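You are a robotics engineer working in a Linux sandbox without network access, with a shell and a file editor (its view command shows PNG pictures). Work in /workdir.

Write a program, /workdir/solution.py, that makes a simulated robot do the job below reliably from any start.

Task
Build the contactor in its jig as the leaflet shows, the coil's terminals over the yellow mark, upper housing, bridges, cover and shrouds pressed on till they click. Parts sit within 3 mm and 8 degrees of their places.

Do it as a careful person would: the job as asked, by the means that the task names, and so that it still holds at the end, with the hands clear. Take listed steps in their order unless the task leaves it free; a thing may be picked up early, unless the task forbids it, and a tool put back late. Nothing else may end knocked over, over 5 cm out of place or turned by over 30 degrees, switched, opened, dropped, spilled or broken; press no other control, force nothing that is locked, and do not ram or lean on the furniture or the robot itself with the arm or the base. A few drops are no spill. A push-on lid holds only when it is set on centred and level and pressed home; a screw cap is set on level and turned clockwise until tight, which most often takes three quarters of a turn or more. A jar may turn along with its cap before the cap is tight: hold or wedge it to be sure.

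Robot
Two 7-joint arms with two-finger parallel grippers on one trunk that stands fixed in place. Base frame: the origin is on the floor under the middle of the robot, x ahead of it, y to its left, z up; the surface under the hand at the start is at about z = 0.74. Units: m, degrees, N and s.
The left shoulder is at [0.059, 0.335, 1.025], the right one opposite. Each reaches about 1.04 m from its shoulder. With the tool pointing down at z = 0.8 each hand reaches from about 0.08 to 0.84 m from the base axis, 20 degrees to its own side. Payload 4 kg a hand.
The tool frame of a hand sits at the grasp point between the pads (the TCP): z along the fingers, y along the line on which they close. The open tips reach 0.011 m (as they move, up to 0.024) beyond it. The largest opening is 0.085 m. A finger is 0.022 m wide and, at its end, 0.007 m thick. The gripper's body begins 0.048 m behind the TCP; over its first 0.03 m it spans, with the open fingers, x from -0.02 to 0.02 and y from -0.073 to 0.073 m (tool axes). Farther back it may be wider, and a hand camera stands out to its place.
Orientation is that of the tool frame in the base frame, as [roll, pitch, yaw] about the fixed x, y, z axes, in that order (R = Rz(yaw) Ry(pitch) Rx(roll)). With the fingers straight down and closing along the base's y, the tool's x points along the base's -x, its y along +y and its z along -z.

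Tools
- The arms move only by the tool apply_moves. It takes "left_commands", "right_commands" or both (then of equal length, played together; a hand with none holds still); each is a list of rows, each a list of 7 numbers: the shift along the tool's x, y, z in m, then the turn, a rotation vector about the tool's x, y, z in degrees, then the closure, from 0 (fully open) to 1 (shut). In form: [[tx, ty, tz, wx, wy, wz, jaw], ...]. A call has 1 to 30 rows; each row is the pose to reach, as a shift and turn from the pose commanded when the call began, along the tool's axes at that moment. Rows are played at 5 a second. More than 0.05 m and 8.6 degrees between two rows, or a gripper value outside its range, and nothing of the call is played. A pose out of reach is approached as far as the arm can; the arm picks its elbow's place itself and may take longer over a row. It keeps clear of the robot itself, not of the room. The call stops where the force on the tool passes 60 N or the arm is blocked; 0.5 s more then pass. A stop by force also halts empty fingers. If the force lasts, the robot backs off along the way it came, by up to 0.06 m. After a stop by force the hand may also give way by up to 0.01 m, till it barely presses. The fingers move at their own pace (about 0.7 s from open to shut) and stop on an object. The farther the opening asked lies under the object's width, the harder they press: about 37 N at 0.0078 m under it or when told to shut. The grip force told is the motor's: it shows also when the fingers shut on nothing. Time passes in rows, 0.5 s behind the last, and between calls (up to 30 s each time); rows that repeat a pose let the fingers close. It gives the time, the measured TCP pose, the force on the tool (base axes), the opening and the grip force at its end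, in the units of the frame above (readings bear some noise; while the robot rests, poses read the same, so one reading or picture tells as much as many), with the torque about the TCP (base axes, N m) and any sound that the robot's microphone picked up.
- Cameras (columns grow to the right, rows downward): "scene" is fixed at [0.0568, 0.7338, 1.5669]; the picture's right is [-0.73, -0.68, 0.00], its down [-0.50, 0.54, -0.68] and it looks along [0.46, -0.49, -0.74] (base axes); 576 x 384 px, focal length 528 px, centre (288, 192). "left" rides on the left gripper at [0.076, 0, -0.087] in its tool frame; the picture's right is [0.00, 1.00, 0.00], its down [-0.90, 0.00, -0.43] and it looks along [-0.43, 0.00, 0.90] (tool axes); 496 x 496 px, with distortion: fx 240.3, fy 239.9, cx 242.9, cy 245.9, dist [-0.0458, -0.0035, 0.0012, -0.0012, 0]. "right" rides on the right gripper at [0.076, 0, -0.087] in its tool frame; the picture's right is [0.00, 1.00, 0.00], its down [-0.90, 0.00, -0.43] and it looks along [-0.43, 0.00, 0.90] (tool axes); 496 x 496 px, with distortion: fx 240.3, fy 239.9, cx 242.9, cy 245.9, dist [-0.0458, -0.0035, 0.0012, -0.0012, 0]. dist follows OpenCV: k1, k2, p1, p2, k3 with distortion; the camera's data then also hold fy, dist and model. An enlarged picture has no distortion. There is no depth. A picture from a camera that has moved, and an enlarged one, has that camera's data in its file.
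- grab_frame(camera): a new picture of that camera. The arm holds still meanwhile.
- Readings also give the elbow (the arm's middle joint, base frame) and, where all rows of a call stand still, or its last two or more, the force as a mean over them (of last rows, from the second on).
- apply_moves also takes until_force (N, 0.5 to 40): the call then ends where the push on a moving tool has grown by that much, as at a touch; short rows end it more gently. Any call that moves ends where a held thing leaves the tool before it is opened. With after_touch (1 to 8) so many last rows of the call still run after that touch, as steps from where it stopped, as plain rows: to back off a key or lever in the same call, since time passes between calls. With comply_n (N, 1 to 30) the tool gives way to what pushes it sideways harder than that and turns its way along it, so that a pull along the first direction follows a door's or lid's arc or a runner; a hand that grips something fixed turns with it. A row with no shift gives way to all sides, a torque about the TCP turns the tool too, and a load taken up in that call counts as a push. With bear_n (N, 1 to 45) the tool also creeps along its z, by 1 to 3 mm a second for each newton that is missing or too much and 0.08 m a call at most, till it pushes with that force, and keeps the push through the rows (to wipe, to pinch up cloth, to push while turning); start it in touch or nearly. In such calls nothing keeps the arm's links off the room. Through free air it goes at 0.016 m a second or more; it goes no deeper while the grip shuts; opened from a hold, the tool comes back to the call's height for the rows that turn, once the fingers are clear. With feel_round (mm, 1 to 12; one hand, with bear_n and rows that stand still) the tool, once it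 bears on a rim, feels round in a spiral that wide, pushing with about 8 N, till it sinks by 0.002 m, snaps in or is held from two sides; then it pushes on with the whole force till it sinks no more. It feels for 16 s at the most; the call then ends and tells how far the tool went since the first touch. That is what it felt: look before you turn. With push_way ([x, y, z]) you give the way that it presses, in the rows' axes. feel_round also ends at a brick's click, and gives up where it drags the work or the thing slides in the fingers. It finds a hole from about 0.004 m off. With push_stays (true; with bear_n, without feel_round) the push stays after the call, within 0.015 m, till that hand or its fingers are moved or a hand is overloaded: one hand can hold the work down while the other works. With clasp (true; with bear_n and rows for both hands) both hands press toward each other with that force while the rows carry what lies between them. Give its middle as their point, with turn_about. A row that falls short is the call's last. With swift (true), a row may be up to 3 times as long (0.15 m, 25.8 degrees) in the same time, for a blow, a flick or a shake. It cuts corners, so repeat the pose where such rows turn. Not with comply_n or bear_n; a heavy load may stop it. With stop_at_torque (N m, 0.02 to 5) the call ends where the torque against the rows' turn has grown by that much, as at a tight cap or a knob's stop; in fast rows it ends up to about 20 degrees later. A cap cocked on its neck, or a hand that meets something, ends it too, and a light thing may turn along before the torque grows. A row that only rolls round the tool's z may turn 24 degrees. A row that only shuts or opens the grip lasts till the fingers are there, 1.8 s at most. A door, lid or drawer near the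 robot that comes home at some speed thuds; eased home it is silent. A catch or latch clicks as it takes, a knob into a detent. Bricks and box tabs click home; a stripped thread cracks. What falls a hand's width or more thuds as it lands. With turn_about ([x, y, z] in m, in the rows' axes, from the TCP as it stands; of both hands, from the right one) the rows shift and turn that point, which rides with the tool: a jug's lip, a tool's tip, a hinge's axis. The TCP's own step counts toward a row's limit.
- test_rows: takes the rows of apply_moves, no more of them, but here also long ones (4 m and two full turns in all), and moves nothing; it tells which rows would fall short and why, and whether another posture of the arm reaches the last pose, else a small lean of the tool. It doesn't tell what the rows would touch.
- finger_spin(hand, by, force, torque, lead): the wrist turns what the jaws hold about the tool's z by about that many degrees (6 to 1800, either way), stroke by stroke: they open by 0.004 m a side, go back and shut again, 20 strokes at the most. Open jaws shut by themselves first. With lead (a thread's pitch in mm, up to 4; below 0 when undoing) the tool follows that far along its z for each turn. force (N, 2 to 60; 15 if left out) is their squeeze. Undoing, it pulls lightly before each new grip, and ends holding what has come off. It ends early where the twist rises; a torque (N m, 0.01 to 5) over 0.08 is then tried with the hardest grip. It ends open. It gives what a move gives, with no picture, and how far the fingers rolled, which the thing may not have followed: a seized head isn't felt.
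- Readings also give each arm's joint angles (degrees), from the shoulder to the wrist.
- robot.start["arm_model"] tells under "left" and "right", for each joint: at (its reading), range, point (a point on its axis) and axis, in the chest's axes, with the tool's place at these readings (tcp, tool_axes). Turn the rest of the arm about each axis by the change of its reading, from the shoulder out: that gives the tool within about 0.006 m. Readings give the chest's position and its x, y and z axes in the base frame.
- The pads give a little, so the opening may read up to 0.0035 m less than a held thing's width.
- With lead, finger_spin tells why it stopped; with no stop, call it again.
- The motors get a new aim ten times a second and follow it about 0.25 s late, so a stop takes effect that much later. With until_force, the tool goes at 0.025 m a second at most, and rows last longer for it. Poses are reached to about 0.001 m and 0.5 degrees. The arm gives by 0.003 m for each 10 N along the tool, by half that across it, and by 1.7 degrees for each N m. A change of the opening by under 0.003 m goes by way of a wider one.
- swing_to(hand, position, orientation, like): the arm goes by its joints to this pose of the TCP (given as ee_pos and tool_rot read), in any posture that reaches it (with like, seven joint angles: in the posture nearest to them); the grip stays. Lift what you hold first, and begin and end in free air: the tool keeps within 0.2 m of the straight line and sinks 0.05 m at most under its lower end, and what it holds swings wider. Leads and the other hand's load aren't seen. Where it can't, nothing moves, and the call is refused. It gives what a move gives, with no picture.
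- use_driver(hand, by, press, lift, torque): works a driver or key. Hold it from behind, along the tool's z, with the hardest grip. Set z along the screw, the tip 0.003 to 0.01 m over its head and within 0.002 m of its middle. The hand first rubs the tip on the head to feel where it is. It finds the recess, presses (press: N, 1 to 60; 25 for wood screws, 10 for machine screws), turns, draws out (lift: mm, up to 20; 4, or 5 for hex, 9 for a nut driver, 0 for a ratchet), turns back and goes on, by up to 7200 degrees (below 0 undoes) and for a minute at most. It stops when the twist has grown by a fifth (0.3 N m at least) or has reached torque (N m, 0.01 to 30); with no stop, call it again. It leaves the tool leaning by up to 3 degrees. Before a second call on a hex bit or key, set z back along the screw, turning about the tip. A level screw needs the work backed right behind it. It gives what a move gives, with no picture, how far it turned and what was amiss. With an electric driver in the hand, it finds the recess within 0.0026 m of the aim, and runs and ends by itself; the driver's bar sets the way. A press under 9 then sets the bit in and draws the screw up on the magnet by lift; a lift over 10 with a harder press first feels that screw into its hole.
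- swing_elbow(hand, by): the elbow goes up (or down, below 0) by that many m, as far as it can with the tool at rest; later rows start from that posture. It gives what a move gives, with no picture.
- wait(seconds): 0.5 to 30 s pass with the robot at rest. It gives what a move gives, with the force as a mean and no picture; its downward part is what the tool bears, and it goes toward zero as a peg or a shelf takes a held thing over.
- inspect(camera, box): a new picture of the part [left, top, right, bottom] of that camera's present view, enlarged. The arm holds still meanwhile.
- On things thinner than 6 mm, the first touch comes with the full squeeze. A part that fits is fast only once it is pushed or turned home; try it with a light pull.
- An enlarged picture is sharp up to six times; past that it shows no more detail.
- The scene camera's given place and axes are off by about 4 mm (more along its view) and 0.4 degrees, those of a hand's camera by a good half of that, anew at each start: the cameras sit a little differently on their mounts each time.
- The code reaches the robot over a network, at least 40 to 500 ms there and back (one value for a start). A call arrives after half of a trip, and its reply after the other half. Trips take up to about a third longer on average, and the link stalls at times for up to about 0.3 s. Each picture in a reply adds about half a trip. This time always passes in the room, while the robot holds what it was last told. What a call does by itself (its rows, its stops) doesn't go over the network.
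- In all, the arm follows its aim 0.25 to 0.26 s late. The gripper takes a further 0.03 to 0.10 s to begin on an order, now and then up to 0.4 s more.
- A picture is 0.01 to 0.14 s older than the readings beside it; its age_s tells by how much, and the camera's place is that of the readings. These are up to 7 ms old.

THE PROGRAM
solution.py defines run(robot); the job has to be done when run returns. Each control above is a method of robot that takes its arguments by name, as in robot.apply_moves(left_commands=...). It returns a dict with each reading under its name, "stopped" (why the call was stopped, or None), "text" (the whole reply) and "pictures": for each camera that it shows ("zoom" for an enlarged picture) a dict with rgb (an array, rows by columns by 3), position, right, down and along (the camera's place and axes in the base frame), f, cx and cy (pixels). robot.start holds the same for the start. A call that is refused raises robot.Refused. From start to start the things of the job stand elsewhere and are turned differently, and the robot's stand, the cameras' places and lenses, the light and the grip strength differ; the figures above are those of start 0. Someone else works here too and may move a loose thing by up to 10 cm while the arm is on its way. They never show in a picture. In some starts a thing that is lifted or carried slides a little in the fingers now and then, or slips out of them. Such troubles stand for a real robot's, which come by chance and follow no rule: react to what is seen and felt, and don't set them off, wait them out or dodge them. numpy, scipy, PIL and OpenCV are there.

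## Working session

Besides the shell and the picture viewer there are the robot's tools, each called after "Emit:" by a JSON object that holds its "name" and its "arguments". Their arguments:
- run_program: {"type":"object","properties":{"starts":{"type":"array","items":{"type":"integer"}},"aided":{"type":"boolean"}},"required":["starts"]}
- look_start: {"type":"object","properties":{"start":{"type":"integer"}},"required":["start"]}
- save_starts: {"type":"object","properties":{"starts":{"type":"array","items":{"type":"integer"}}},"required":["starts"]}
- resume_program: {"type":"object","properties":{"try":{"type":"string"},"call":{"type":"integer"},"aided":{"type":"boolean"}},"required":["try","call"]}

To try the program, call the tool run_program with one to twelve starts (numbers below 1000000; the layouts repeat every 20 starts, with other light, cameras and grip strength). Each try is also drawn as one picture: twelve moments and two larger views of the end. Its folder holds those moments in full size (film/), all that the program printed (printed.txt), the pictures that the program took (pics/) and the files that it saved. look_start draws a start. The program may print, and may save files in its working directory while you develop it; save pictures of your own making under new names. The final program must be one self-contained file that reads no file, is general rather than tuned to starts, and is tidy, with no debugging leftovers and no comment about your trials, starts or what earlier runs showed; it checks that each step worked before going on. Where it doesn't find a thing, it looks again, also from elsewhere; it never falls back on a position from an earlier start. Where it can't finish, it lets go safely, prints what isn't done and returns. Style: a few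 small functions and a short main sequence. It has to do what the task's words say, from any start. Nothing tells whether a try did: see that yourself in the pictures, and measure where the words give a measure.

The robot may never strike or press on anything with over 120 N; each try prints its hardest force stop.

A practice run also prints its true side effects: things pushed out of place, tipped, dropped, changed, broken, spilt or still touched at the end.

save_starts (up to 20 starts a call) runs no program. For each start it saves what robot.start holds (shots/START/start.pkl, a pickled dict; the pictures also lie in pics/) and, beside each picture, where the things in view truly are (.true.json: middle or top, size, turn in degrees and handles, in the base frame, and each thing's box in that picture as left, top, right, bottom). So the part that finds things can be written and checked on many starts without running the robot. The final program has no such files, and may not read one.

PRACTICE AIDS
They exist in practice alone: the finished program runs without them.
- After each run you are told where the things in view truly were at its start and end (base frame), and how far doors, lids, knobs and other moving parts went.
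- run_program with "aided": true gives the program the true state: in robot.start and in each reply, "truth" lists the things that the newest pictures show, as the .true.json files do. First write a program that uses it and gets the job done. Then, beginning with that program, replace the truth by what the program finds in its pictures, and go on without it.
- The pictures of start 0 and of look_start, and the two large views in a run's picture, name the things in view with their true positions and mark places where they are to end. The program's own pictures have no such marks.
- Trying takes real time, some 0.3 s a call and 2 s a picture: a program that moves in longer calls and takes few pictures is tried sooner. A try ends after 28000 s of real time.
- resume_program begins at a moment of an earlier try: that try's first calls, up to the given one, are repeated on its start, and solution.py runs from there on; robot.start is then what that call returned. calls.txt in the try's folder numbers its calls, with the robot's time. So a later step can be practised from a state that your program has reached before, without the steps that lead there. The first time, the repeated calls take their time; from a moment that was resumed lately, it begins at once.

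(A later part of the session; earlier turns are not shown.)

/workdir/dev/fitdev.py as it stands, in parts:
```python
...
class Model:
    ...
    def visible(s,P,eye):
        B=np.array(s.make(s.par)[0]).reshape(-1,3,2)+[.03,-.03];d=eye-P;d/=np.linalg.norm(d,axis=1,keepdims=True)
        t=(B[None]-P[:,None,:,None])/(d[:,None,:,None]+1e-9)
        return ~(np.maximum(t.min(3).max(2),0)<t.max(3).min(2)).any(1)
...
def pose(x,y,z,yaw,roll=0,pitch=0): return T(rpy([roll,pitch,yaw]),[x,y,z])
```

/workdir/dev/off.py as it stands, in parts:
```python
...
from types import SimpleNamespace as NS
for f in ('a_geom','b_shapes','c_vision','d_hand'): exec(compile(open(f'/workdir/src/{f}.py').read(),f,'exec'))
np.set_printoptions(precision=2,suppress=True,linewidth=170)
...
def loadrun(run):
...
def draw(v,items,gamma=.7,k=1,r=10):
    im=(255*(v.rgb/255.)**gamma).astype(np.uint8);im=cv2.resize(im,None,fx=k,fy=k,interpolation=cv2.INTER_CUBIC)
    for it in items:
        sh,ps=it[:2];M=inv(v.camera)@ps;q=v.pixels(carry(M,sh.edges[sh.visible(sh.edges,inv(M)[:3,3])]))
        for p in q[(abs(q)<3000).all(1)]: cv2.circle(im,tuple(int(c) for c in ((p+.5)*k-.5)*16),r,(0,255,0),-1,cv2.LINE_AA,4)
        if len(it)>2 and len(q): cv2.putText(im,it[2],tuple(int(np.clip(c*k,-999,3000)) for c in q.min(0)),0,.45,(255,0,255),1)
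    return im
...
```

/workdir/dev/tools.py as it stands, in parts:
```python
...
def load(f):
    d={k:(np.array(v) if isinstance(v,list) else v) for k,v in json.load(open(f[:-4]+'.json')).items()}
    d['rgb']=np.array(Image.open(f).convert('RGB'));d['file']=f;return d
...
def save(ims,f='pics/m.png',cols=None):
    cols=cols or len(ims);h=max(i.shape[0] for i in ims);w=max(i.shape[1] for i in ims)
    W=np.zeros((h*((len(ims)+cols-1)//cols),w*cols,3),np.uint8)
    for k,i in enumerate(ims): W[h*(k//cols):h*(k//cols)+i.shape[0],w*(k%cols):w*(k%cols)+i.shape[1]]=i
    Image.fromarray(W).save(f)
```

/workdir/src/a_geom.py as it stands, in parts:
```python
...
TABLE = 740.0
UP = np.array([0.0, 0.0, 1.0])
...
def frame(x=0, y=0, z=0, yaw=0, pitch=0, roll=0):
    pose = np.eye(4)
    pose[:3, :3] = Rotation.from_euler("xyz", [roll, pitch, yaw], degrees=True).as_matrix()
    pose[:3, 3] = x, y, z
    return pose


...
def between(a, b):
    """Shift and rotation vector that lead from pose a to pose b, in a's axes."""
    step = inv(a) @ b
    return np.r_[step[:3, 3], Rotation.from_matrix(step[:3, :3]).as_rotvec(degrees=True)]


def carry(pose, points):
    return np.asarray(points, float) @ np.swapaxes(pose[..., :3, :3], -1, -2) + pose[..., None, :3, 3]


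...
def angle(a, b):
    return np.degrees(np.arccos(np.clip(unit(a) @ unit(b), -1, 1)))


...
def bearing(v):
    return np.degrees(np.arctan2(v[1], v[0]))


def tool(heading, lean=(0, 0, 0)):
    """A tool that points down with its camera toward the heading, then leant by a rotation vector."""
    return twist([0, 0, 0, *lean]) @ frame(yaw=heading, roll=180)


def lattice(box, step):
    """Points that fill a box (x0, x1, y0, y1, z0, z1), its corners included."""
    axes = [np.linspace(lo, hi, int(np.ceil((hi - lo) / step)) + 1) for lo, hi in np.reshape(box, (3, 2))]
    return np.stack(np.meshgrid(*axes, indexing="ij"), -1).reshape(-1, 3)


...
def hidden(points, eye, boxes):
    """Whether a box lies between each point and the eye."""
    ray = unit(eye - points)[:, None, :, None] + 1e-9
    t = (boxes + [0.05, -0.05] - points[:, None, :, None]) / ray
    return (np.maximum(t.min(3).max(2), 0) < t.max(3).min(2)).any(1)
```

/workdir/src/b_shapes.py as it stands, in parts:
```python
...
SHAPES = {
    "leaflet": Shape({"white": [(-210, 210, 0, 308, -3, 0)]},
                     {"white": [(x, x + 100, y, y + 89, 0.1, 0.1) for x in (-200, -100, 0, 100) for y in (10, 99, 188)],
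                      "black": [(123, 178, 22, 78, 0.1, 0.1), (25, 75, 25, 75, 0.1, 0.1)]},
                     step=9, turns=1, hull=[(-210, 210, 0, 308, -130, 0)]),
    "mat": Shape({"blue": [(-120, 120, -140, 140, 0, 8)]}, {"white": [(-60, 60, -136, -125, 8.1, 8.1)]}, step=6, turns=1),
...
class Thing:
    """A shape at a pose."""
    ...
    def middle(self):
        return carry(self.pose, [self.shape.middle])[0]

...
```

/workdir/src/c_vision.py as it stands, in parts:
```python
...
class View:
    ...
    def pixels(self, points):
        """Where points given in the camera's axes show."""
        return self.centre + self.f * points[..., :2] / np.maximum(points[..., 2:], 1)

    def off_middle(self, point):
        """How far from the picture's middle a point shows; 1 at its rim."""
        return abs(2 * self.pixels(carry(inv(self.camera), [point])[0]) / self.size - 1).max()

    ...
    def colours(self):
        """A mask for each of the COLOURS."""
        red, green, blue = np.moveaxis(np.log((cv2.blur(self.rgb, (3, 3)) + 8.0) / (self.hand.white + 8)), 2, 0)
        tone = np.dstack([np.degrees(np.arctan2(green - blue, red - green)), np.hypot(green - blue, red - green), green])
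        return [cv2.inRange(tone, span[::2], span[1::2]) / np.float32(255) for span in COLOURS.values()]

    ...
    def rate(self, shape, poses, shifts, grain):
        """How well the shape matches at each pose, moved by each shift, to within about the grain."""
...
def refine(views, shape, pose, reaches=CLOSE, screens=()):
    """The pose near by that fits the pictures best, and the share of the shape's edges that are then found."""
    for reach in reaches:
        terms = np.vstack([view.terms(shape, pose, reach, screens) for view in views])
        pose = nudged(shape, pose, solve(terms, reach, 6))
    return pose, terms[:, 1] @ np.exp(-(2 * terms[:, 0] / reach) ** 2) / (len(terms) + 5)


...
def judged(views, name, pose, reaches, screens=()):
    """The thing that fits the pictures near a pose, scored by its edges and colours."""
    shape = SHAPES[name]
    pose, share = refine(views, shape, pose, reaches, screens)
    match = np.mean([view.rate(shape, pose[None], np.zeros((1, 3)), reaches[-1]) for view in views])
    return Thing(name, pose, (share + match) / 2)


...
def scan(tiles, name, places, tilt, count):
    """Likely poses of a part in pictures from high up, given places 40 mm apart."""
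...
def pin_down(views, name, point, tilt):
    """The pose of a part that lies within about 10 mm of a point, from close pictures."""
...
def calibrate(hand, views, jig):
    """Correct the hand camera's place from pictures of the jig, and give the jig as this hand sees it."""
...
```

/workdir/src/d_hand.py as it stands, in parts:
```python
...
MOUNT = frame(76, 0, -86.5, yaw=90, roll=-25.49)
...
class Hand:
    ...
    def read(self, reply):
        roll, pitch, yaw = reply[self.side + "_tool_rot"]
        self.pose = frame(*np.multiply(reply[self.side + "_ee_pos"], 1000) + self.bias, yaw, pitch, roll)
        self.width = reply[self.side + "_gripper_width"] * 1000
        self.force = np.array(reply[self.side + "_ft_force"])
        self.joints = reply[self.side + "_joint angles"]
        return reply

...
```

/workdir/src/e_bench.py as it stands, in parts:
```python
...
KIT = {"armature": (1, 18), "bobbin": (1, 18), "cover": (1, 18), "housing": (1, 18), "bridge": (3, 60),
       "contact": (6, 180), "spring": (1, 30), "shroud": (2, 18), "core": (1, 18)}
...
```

```bash
cd /workdir/dev && python - <<'E'
s=open('off.py').read()
s=s.replace("M=inv(v.camera)@ps;q=v.pixels(carry(M,sh.edges[sh.visible(sh.edges,inv(M)[:3,3])]))","M=inv(v.camera)@ps;q=v.pixels(carry(M,sh.edges[~hidden(sh.edges,inv(M)[:3,3],sh.boxes)]))")
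s=s.replace("'d_hand')","'d_hand','e_bench')")
s+='''
def showt(t): return f"{t.name} {t.score:.2f} ({t.middle[0]:.1f} {t.middle[1]:.1f} {t.middle[2]:.1f}) yaw {bearing(t.pose[:3,0]):.1f} tilt {t.tilt:.1f}"
def prepared(run,verbose=False):
    V,T,H=loadrun(run);f=f'/workdir/runs/{run}/jig.pkl'
    try: ps=pickle.load(open(f,'rb'))
    except Exception:
        ps=scan([v for v in V if v.tag=='survey' and v.f>250],'base',lattice((400,720,-280,280,TABLE,TABLE),40),0,3)[0].pose;pickle.dump(ps,open(f,'wb'))
    for s,h in H.items():
        h.jig=calibrate(h,[v for v in V if v.tag=='cal' and v.hand is h],Thing('base',ps))
        if verbose: print(s,showt(h.jig),between(MOUNT,h.mount))
    G={}
    for v in V:
        if isinstance(v.tag,list): G.setdefault((v.tag[0],tuple(v.tag[1])),[]).append(v)
    return V,T,H,G
'''
open('off.py','w').write(s)
E
cat > t3.py <<'E'
from off import *
V,T,H,G=prepared('009_start0',True);ims=[]
for (n,c),vs in G.items():
    if n in('contact','spring','bridge') and len(ims)<12 and c[1]<190 and c[0]<690 or n=='spring':
        t=pin_down(vs,n,np.array(c),KIT[n][1]);print(showt(t));ims+=[draw(v,[(t.shape,t.pose)],r=14) for v in vs]
tools.save(ims[:12],'../pics/m.png',4)
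E
python t3.py
```

```text
left base 0.59 (589.9 125.2 769.0) yaw -89.5 tilt 0.1 [-2.24  2.51  2.18  0.1   0.48 -0.12]
right base 0.59 (590.0 125.0 769.5) yaw -89.8 tilt 0.2 [ 0.02  0.51  2.56 -0.14  0.01 -0.31]
contact 0.35 (432.0 4.8 755.9) yaw -139.5 tilt 88.8
bridge 0.50 (458.8 108.0 747.7) yaw -167.4 tilt 0.4
contact 0.44 (496.7 182.3 748.8) yaw -43.1 tilt 4.8
spring 0.45 (572.3 586.7 748.4) yaw 16.3 tilt 1.2
bridge 0.59 (535.7 -6.5 751.5) yaw -35.5 tilt 14.8
contact 0.39 (652.6 -215.8 755.0) yaw 14.0 tilt 2.8
```

View /workdir/pics/m.png

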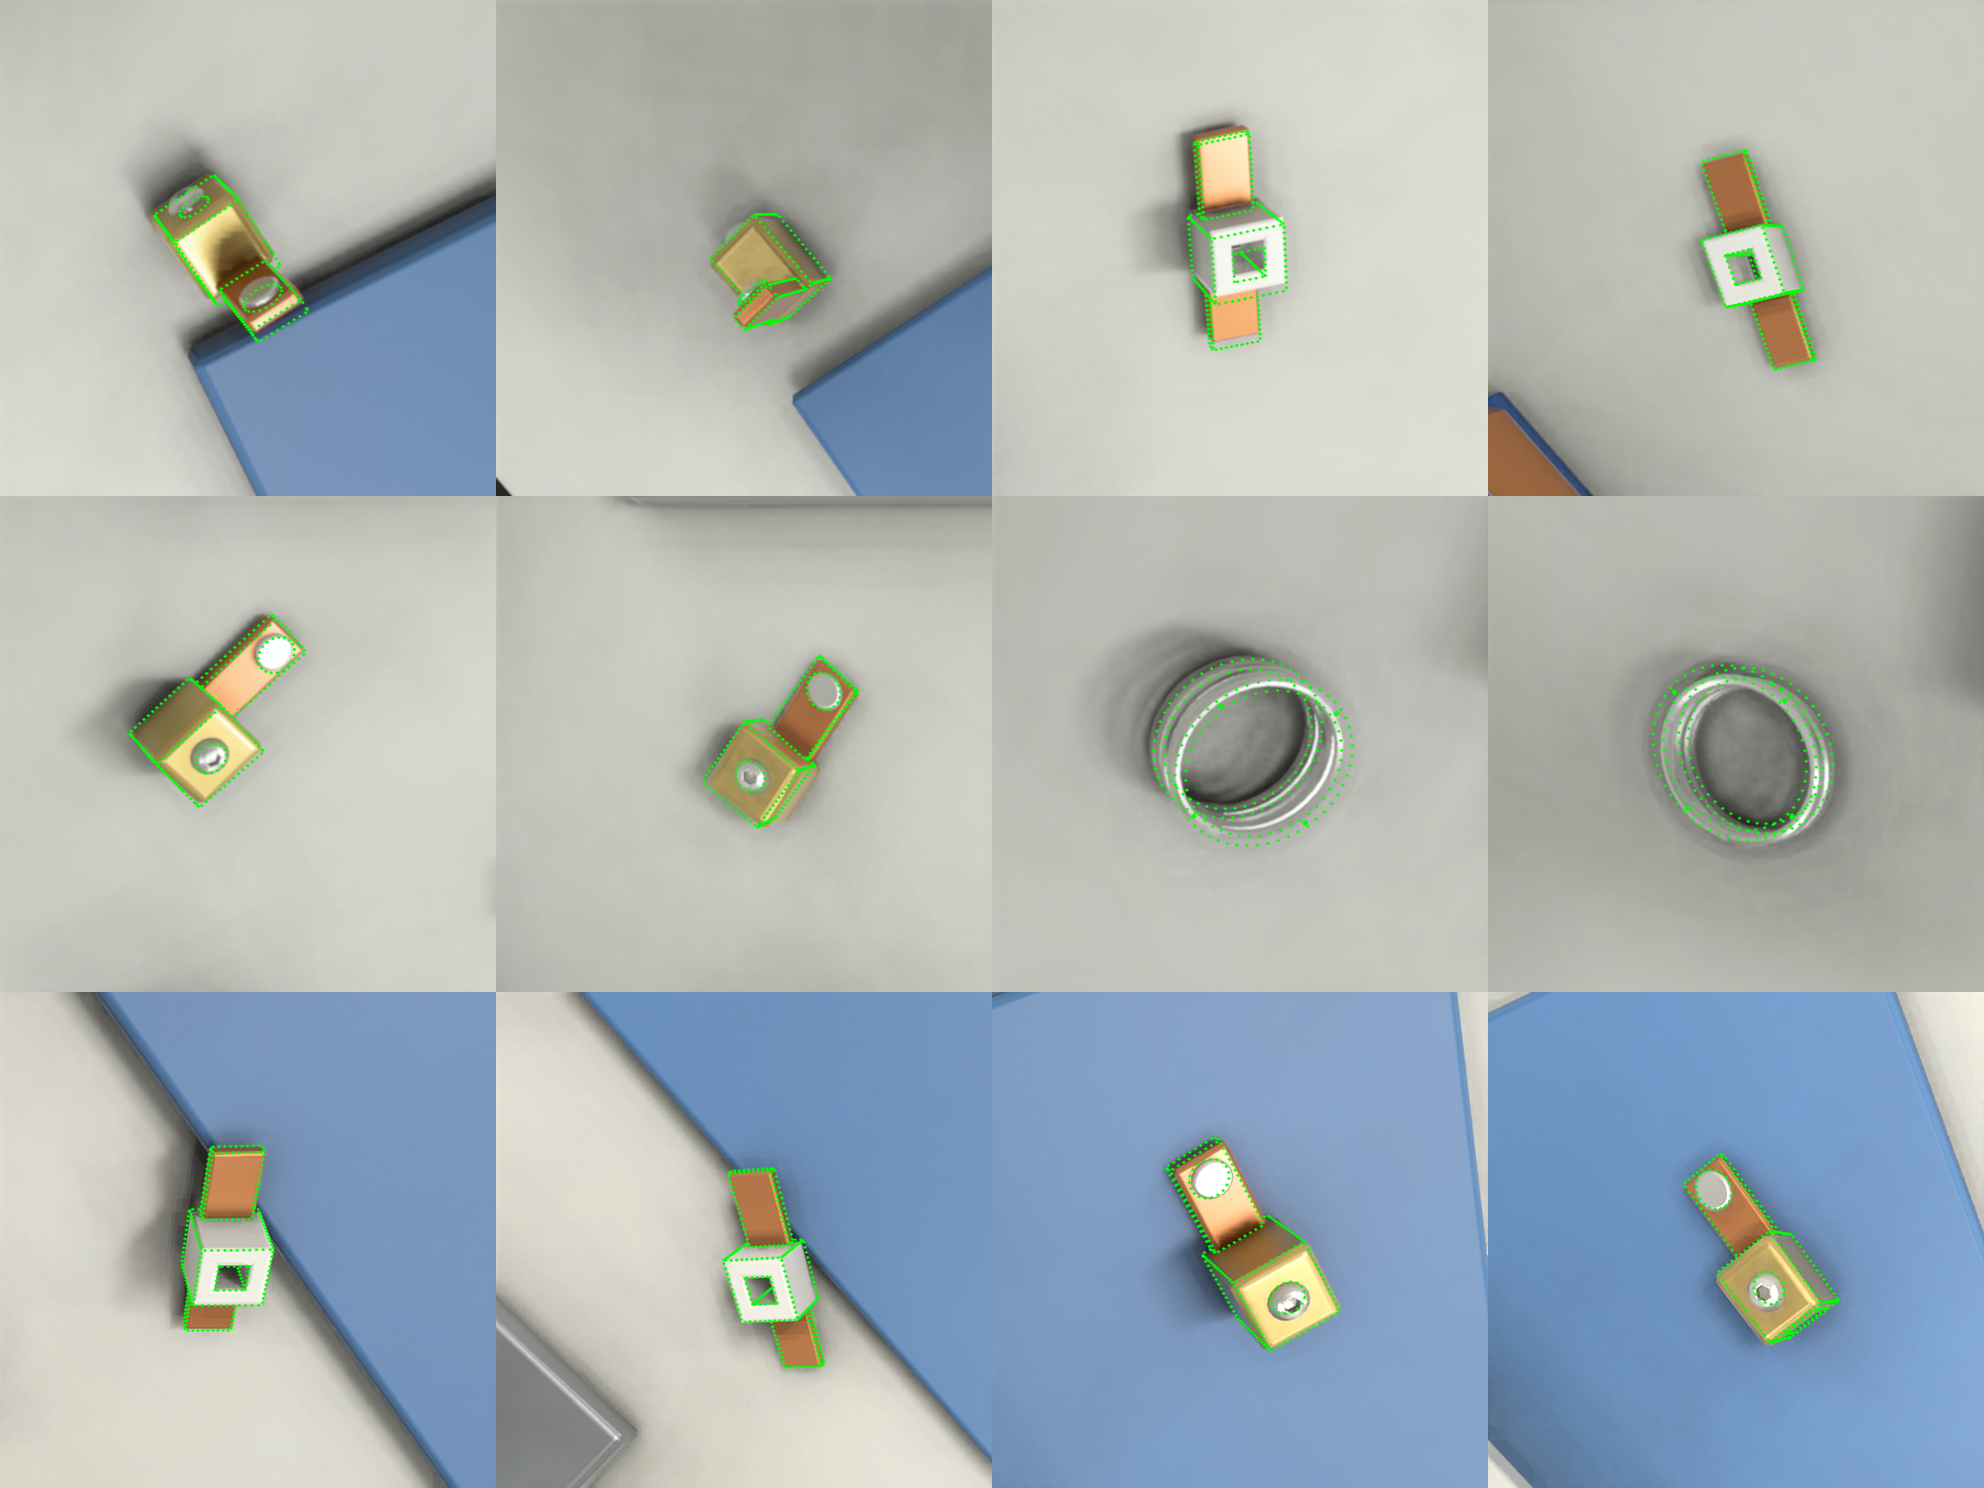

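```bash
cd /workdir/dev && cat > t4.py <<'E'
from off import *
for run in ('009_start0','009_start5'):
  V,T,H,G=prepared(run)
  for v in V:
    p=tools.load(v.file);C=np.eye(4);C[:3,:3]=Rotation.from_matrix(np.c_[p['right'],p['down'],p['along']]).as_matrix();C[:3,3]=p['position']*1000;v.given=C@inv(MOUNT);v.read=v.tool
  for s,h in H.items():
    D=np.array([np.r_[(v.given-v.tool)[:3,3],between(v.tool,v.given)[3:]] for v in V if v.hand is h]);print(s,'given-read mean',D.mean(0),'sd',D.std(0),'max',abs(D-D.mean(0)).max(0))
    for src in('read','given'):
      for v in V: v.tool=getattr(v,src)
      for extra in (0,1):
        vs=[v for v in V if v.hand is h and (v.tag=='cal' or extra and v.tag=='survey' and v.f>250 and v.off_middle(h.jig.middle)<.9)]
        j=calibrate(h,vs,h.jig);j=calibrate(h,vs,j);print('  ',src,len(vs),showt(j),between(MOUNT,h.mount))
      for v in vs:
        p,q=refine([v],j.shape,j.pose,(1.5,1,.7,.6,.6));d=(inv(v.camera)@p@frame(*j.shape.middle)-inv(v.camera)@j.pose@frame(*j.shape.middle))[:3,3];print('       ',d,between(j.pose,p)[3:],round(q,2),'lean %.0f'%angle(v.tool[:3,2],-UP))
    for v in V: v.tool=v.read
E
python t4.py
```

```text
left given-read mean [-0.96  0.77 -0.04 -0.06 -0.04 -0.05] sd [0.24 0.24 0.22 0.04 0.05 0.03] max [0.59 0.42 0.67 0.09 0.14 0.07]
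   read 4 base 0.59 (589.9 125.2 769.0) yaw -89.5 tilt 0.1 [-2.32  2.32  2.23  0.06  0.51 -0.17]
   read 7 base 0.60 (590.2 125.0 769.7) yaw -90.1 tilt 0.0 [-1.31  2.35  1.54  0.01  0.17  0.32]
        [0.36 0.05 0.5 ] [ 0.58 -0.1   0.05] 0.82 lean 0
        [-0.05 -0.12  0.28] [0.31 0.07 0.17] 0.83 lean 0
        [-0.49 -0.2   1.51] [-0.92 -0.27 -0.  ] 0.83 lean 12
        [-0.01  0.08  0.05] [-0.08  0.02  0.  ] 0.87 lean 1
        [-0.01 -0.2   0.1 ] [-0.09  0.01 -0.05] 0.71 lean 18
        [-0.28 -0.    0.68] [-0.14  0.15 -0.2 ] 0.7 lean 0
        [ 0.1  -0.12  0.38] [-0.03 -0.27 -0.08] 0.77 lean 22
   given 4 base 0.60 (589.1 125.8 768.9) yaw -89.8 tilt 0.1 [-1.82  2.01  2.06  0.07  0.31  0.16]
   given 7 base 0.60 (589.2 125.7 769.0) yaw -90.0 tilt 0.1 [-0.9   2.    2.04  0.07  0.05  0.31]
        [0.23 0.02 0.37] [0.6  0.05 0.03] 0.82 lean 0
        [ 0.13  0.06 -0.08] [0.27 0.11 0.14] 0.82 lean 0
        [-0.59 -0.01  1.6 ] [-0.75 -0.26  0.06] 0.8 lean 12
        [ 0.03  0.06 -0.03] [ 0.03 -0.11 -0.02] 0.87 lean 1
        [-0.02 -0.09  0.17] [ 0.08 -0.02 -0.08] 0.71 lean 18
        [-0.15  0.03  0.45] [-0.15  0.27 -0.22] 0.71 lean 0
        [ 0.09 -0.25  0.52] [-0.13 -0.23 -0.09] 0.78 lean 22
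right given-read mean [-0.42  0.8   0.04 -0.08  0.02 -0.07] sd [0.18 0.22 0.19 0.06 0.05 0.03] max [0.5  0.53 0.45 0.15 0.14 0.09]
   read 4 base 0.59 (590.0 125.0 769.5) yaw -89.8 tilt 0.3 [-0.    0.57  2.53 -0.13  0.02 -0.33]
   read 4 base 0.59 (590.0 125.0 769.5) yaw -89.8 tilt 0.2 [-0.02  0.49  2.58 -0.14  0.03 -0.32]
        [-0.11 -0.12  0.64] [ 0.14 -0.13 -0.01] 0.65 lean 8
        [ 0.03  0.02 -0.11] [0.02 0.01 0.1 ] 0.79 lean 18
        [-0.02  0.15  0.18] [ 0.15  0.16 -0.14] 0.71 lean 0
        [ 0.08 -0.18  0.02] [-0.03  0.1   0.01] 0.72 lean 22
   given 4 base 0.60 (589.5 125.5 769.7) yaw -90.2 tilt 0.2 [ 0.56  0.7   2.21 -0.07 -0.2   0.1 ]
   given 4 base 0.60 (589.5 125.5 769.8) yaw -90.2 tilt 0.2 [ 0.56  0.7   2.19 -0.08 -0.2   0.09]
        [ 0.01 -0.    0.56] [ 0.07 -0.09 -0.01] 0.65 lean 8
        [-0.06  0.01 -0.18] [-0.06  0.08  0.1 ] 0.78 lean 18
        [0.03 0.15 0.07] [ 0.21  0.01 -0.13] 0.72 lean 0
        [ 0.13 -0.26  0.17] [0.02 0.1  0.07] 0.73 lean 22
left given-read mean [ 0.12  1.12 -0.11  0.05  0.02  0.02] sd [0.25 0.25 0.19 0.05 0.05 0.04] max [0.49 0.5  0.41 0.11 0.11 0.07]
   read 4 base 0.56 (589.9 -24.8 770.2) yaw -90.0 tilt 0.0 [ 2.27  1.43  0.3  -0.17  0.02  0.16]
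   read 5 base 0.57 (589.9 -24.9 770.2) yaw -90.0 tilt 0.2 [ 3.21  1.05  0.21 -0.26 -0.21  0.16]
        [ 0.29 -0.15  0.87] [ 0.27  0.31 -0.03] 0.83 lean 0
        [ 0.02  0.16 -0.34] [-0.06 -0.18 -0.02] 0.69 lean 0
        [ 0.12 -0.04  0.03] [0.21 0.08 0.1 ] 0.77 lean 18
        [-0.04 -0.21  0.31] [-0.42  0.06 -0.17] 0.67 lean 0
        [ 0.1   0.13 -0.19] [-0.38 -0.3  -0.07] 0.7 lean 22
   given 4 base 0.57 (590.2 -23.4 768.9) yaw -89.5 tilt 0.1 [ 1.41  1.26  1.42 -0.04  0.31 -0.23]
   given 5 base 0.57 (590.3 -23.5 768.9) yaw -89.8 tilt 0.3 [ 2.71  0.19  1.2  -0.3  -0.04 -0.1 ]
        [ 0.3  -0.22  0.95] [0.38 0.28 0.02] 0.82 lean 0
        [-0.02  0.08 -0.49] [ 0.05 -0.14 -0.01] 0.7 lean 0
        [0.12 0.01 0.28] [0.23 0.06 0.09] 0.77 lean 18
        [-0.1  -0.01  0.2 ] [-0.25  0.05 -0.14] 0.67 lean 0
        [ 0.14 -0.27  0.24] [-0.37 -0.39 -0.13] 0.7 lean 22
right given-read mean [0.25 0.54 0.   0.05 0.01 0.02] sd [0.25 0.21 0.25 0.05 0.05 0.03] max [0.69 0.46 0.73 0.1  0.11 0.07]
   read 4 base 0.56 (589.7 -24.6 769.6) yaw -90.3 tilt 0.3 [ 2.69 -1.    2.53 -0.01 -0.31  0.47]
   read 5 base 0.58 (589.8 -24.5 769.5) yaw -90.0 tilt 0.3 [ 2.11 -1.94  2.74 -0.2  -0.13  0.22]
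        [ 0.06  0.01 -0.14] [0.   0.18 0.03] 0.84 lean 0
        [ 0.02  0.04 -0.35] [0.11 0.09 0.13] 0.73 lean 0
        [-0.2  -0.29  0.67] [-0.03  0.02  0.06] 0.74 lean 18
        [0.13 0.03 0.3 ] [ 0.13  0.07 -0.21] 0.7 lean 0
        [-0.03 -0.41  0.48] [0.08 0.13 0.06] 0.64 lean 22
   given 4 base 0.58 (590.3 -24.0 769.5) yaw -90.1 tilt 0.4 [ 2.37 -1.66  2.31 -0.12 -0.2   0.32]
   given 5 base 0.59 (590.3 -24.0 769.6) yaw -90.0 tilt 0.3 [ 1.76 -2.18  2.3  -0.24 -0.05  0.31]
        [ 0.09  0.12 -0.49] [-0.13  0.13  0.05] 0.84 lean 0
        [ 0.    0.02 -0.24] [0.12 0.1  0.13] 0.73 lean 0
        [-0.09 -0.04  0.05] [-0.01 -0.05  0.03] 0.74 lean 18
        [ 0.07 -0.01  0.13] [-0.07  0.03 -0.19] 0.7 lean 0
        [ 0.05 -0.28  0.45] [-0.07  0.09  0.03] 0.69 lean 22
```

```bash
cd /workdir/dev && cat > t5.py <<'E'
from off import *
ims=[]
for run in ('009_start0','009_start5'):
  V,T,H,G=prepared(run);S=[v for v in V if v.tag=='survey' and v.f>250]
  for n,c,t in T:
    if n in('housing','core','cover','armature'):
        sh=SHAPES[n];v=min(S,key=lambda v:v.off_middle(c));ps=frame(*c[:2],t['foot_top_z'][0]*1000,t['yaw'])
        th=judged([v],n,ps,(3,2.2,1.6,1.2,1));_,q=refine([v],sh,th.pose,(1,))
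        M=inv(v.camera)@th.pose;ok=~hidden(sh.faces,inv(M)[:3,3],sh.boxes);px=np.rint(v.pixels(carry(M,sh.faces[ok]))).astype(int).clip(0,495)
        L=np.log((v.rgb[px[:,1],px[:,0]]+8.)/(v.hand.white+8));C=np.array(v.colours())[sh.paint[ok],px[:,1],px[:,0]]
        print(showt(th),'share %.2f'%q,'rate',v.rate(sh,th.pose[None],np.zeros((1,3)),1.4)[0],'col %.2f'%C.mean(),'G',np.percentile(L[:,1],[2,25,50,98]),v.hand.white)
        u,w=px.mean(0).astype(int);im=draw(v,[(sh,th.pose)],k=3,r=12);ims.append(np.pad(im,((240,240),(240,240),(0,0)))[3*w:3*w+480,3*u:3*u+480])
tools.save(ims,'../pics/m.png',4)
E
python t5.py
```

```text
core 0.50 (688.8 265.5 760.5) yaw 169.3 tilt 1.1 share 0.71 rate [0.32] col 0.96 G [-1.38 -0.99 -0.64 -0.07] [167. 170. 161.]
armature 0.50 (364.5 344.8 770.0) yaw -141.1 tilt 2.9 share 0.70 rate [0.29] col 0.94 G [-1.78 -1.38 -1.02 -0.24] [167. 170. 161.]
housing 0.41 (574.4 275.4 771.3) yaw 141.3 tilt 1.5 share 0.70 rate [0.13] col 0.76 G [-1.96 -1.07 -0.85 -0.31] [167. 170. 161.]
cover 0.63 (622.1 518.4 754.7) yaw 9.5 tilt 5.4 share 0.80 rate [0.46] col 0.95 G [-1.69 -1.33 -1.29 -0.67] [167. 170. 161.]
core 0.58 (687.5 151.6 762.4) yaw 165.3 tilt 1.0 share 0.81 rate [0.36] col 1.00 G [-1.3  -0.93 -0.73 -0.35] [168. 160. 151.]
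armature 0.52 (464.2 360.1 776.8) yaw 59.5 tilt 0.6 share 0.72 rate [0.31] col 0.86 G [-2.42 -1.49 -1.27 -0.35] [168. 160. 151.]
housing 0.45 (713.3 58.1 759.7) yaw 103.8 tilt 1.7 share 0.74 rate [0.15] col 0.89 G [-1.95 -0.93 -0.75 -0.38] [168. 160. 151.]
cover 0.54 (687.2 280.4 763.1) yaw 125.2 tilt 1.4 share 0.72 rate [0.34] col 0.99 G [-1.79 -1.39 -1.25 -0.92] [168. 160. 151.]
```

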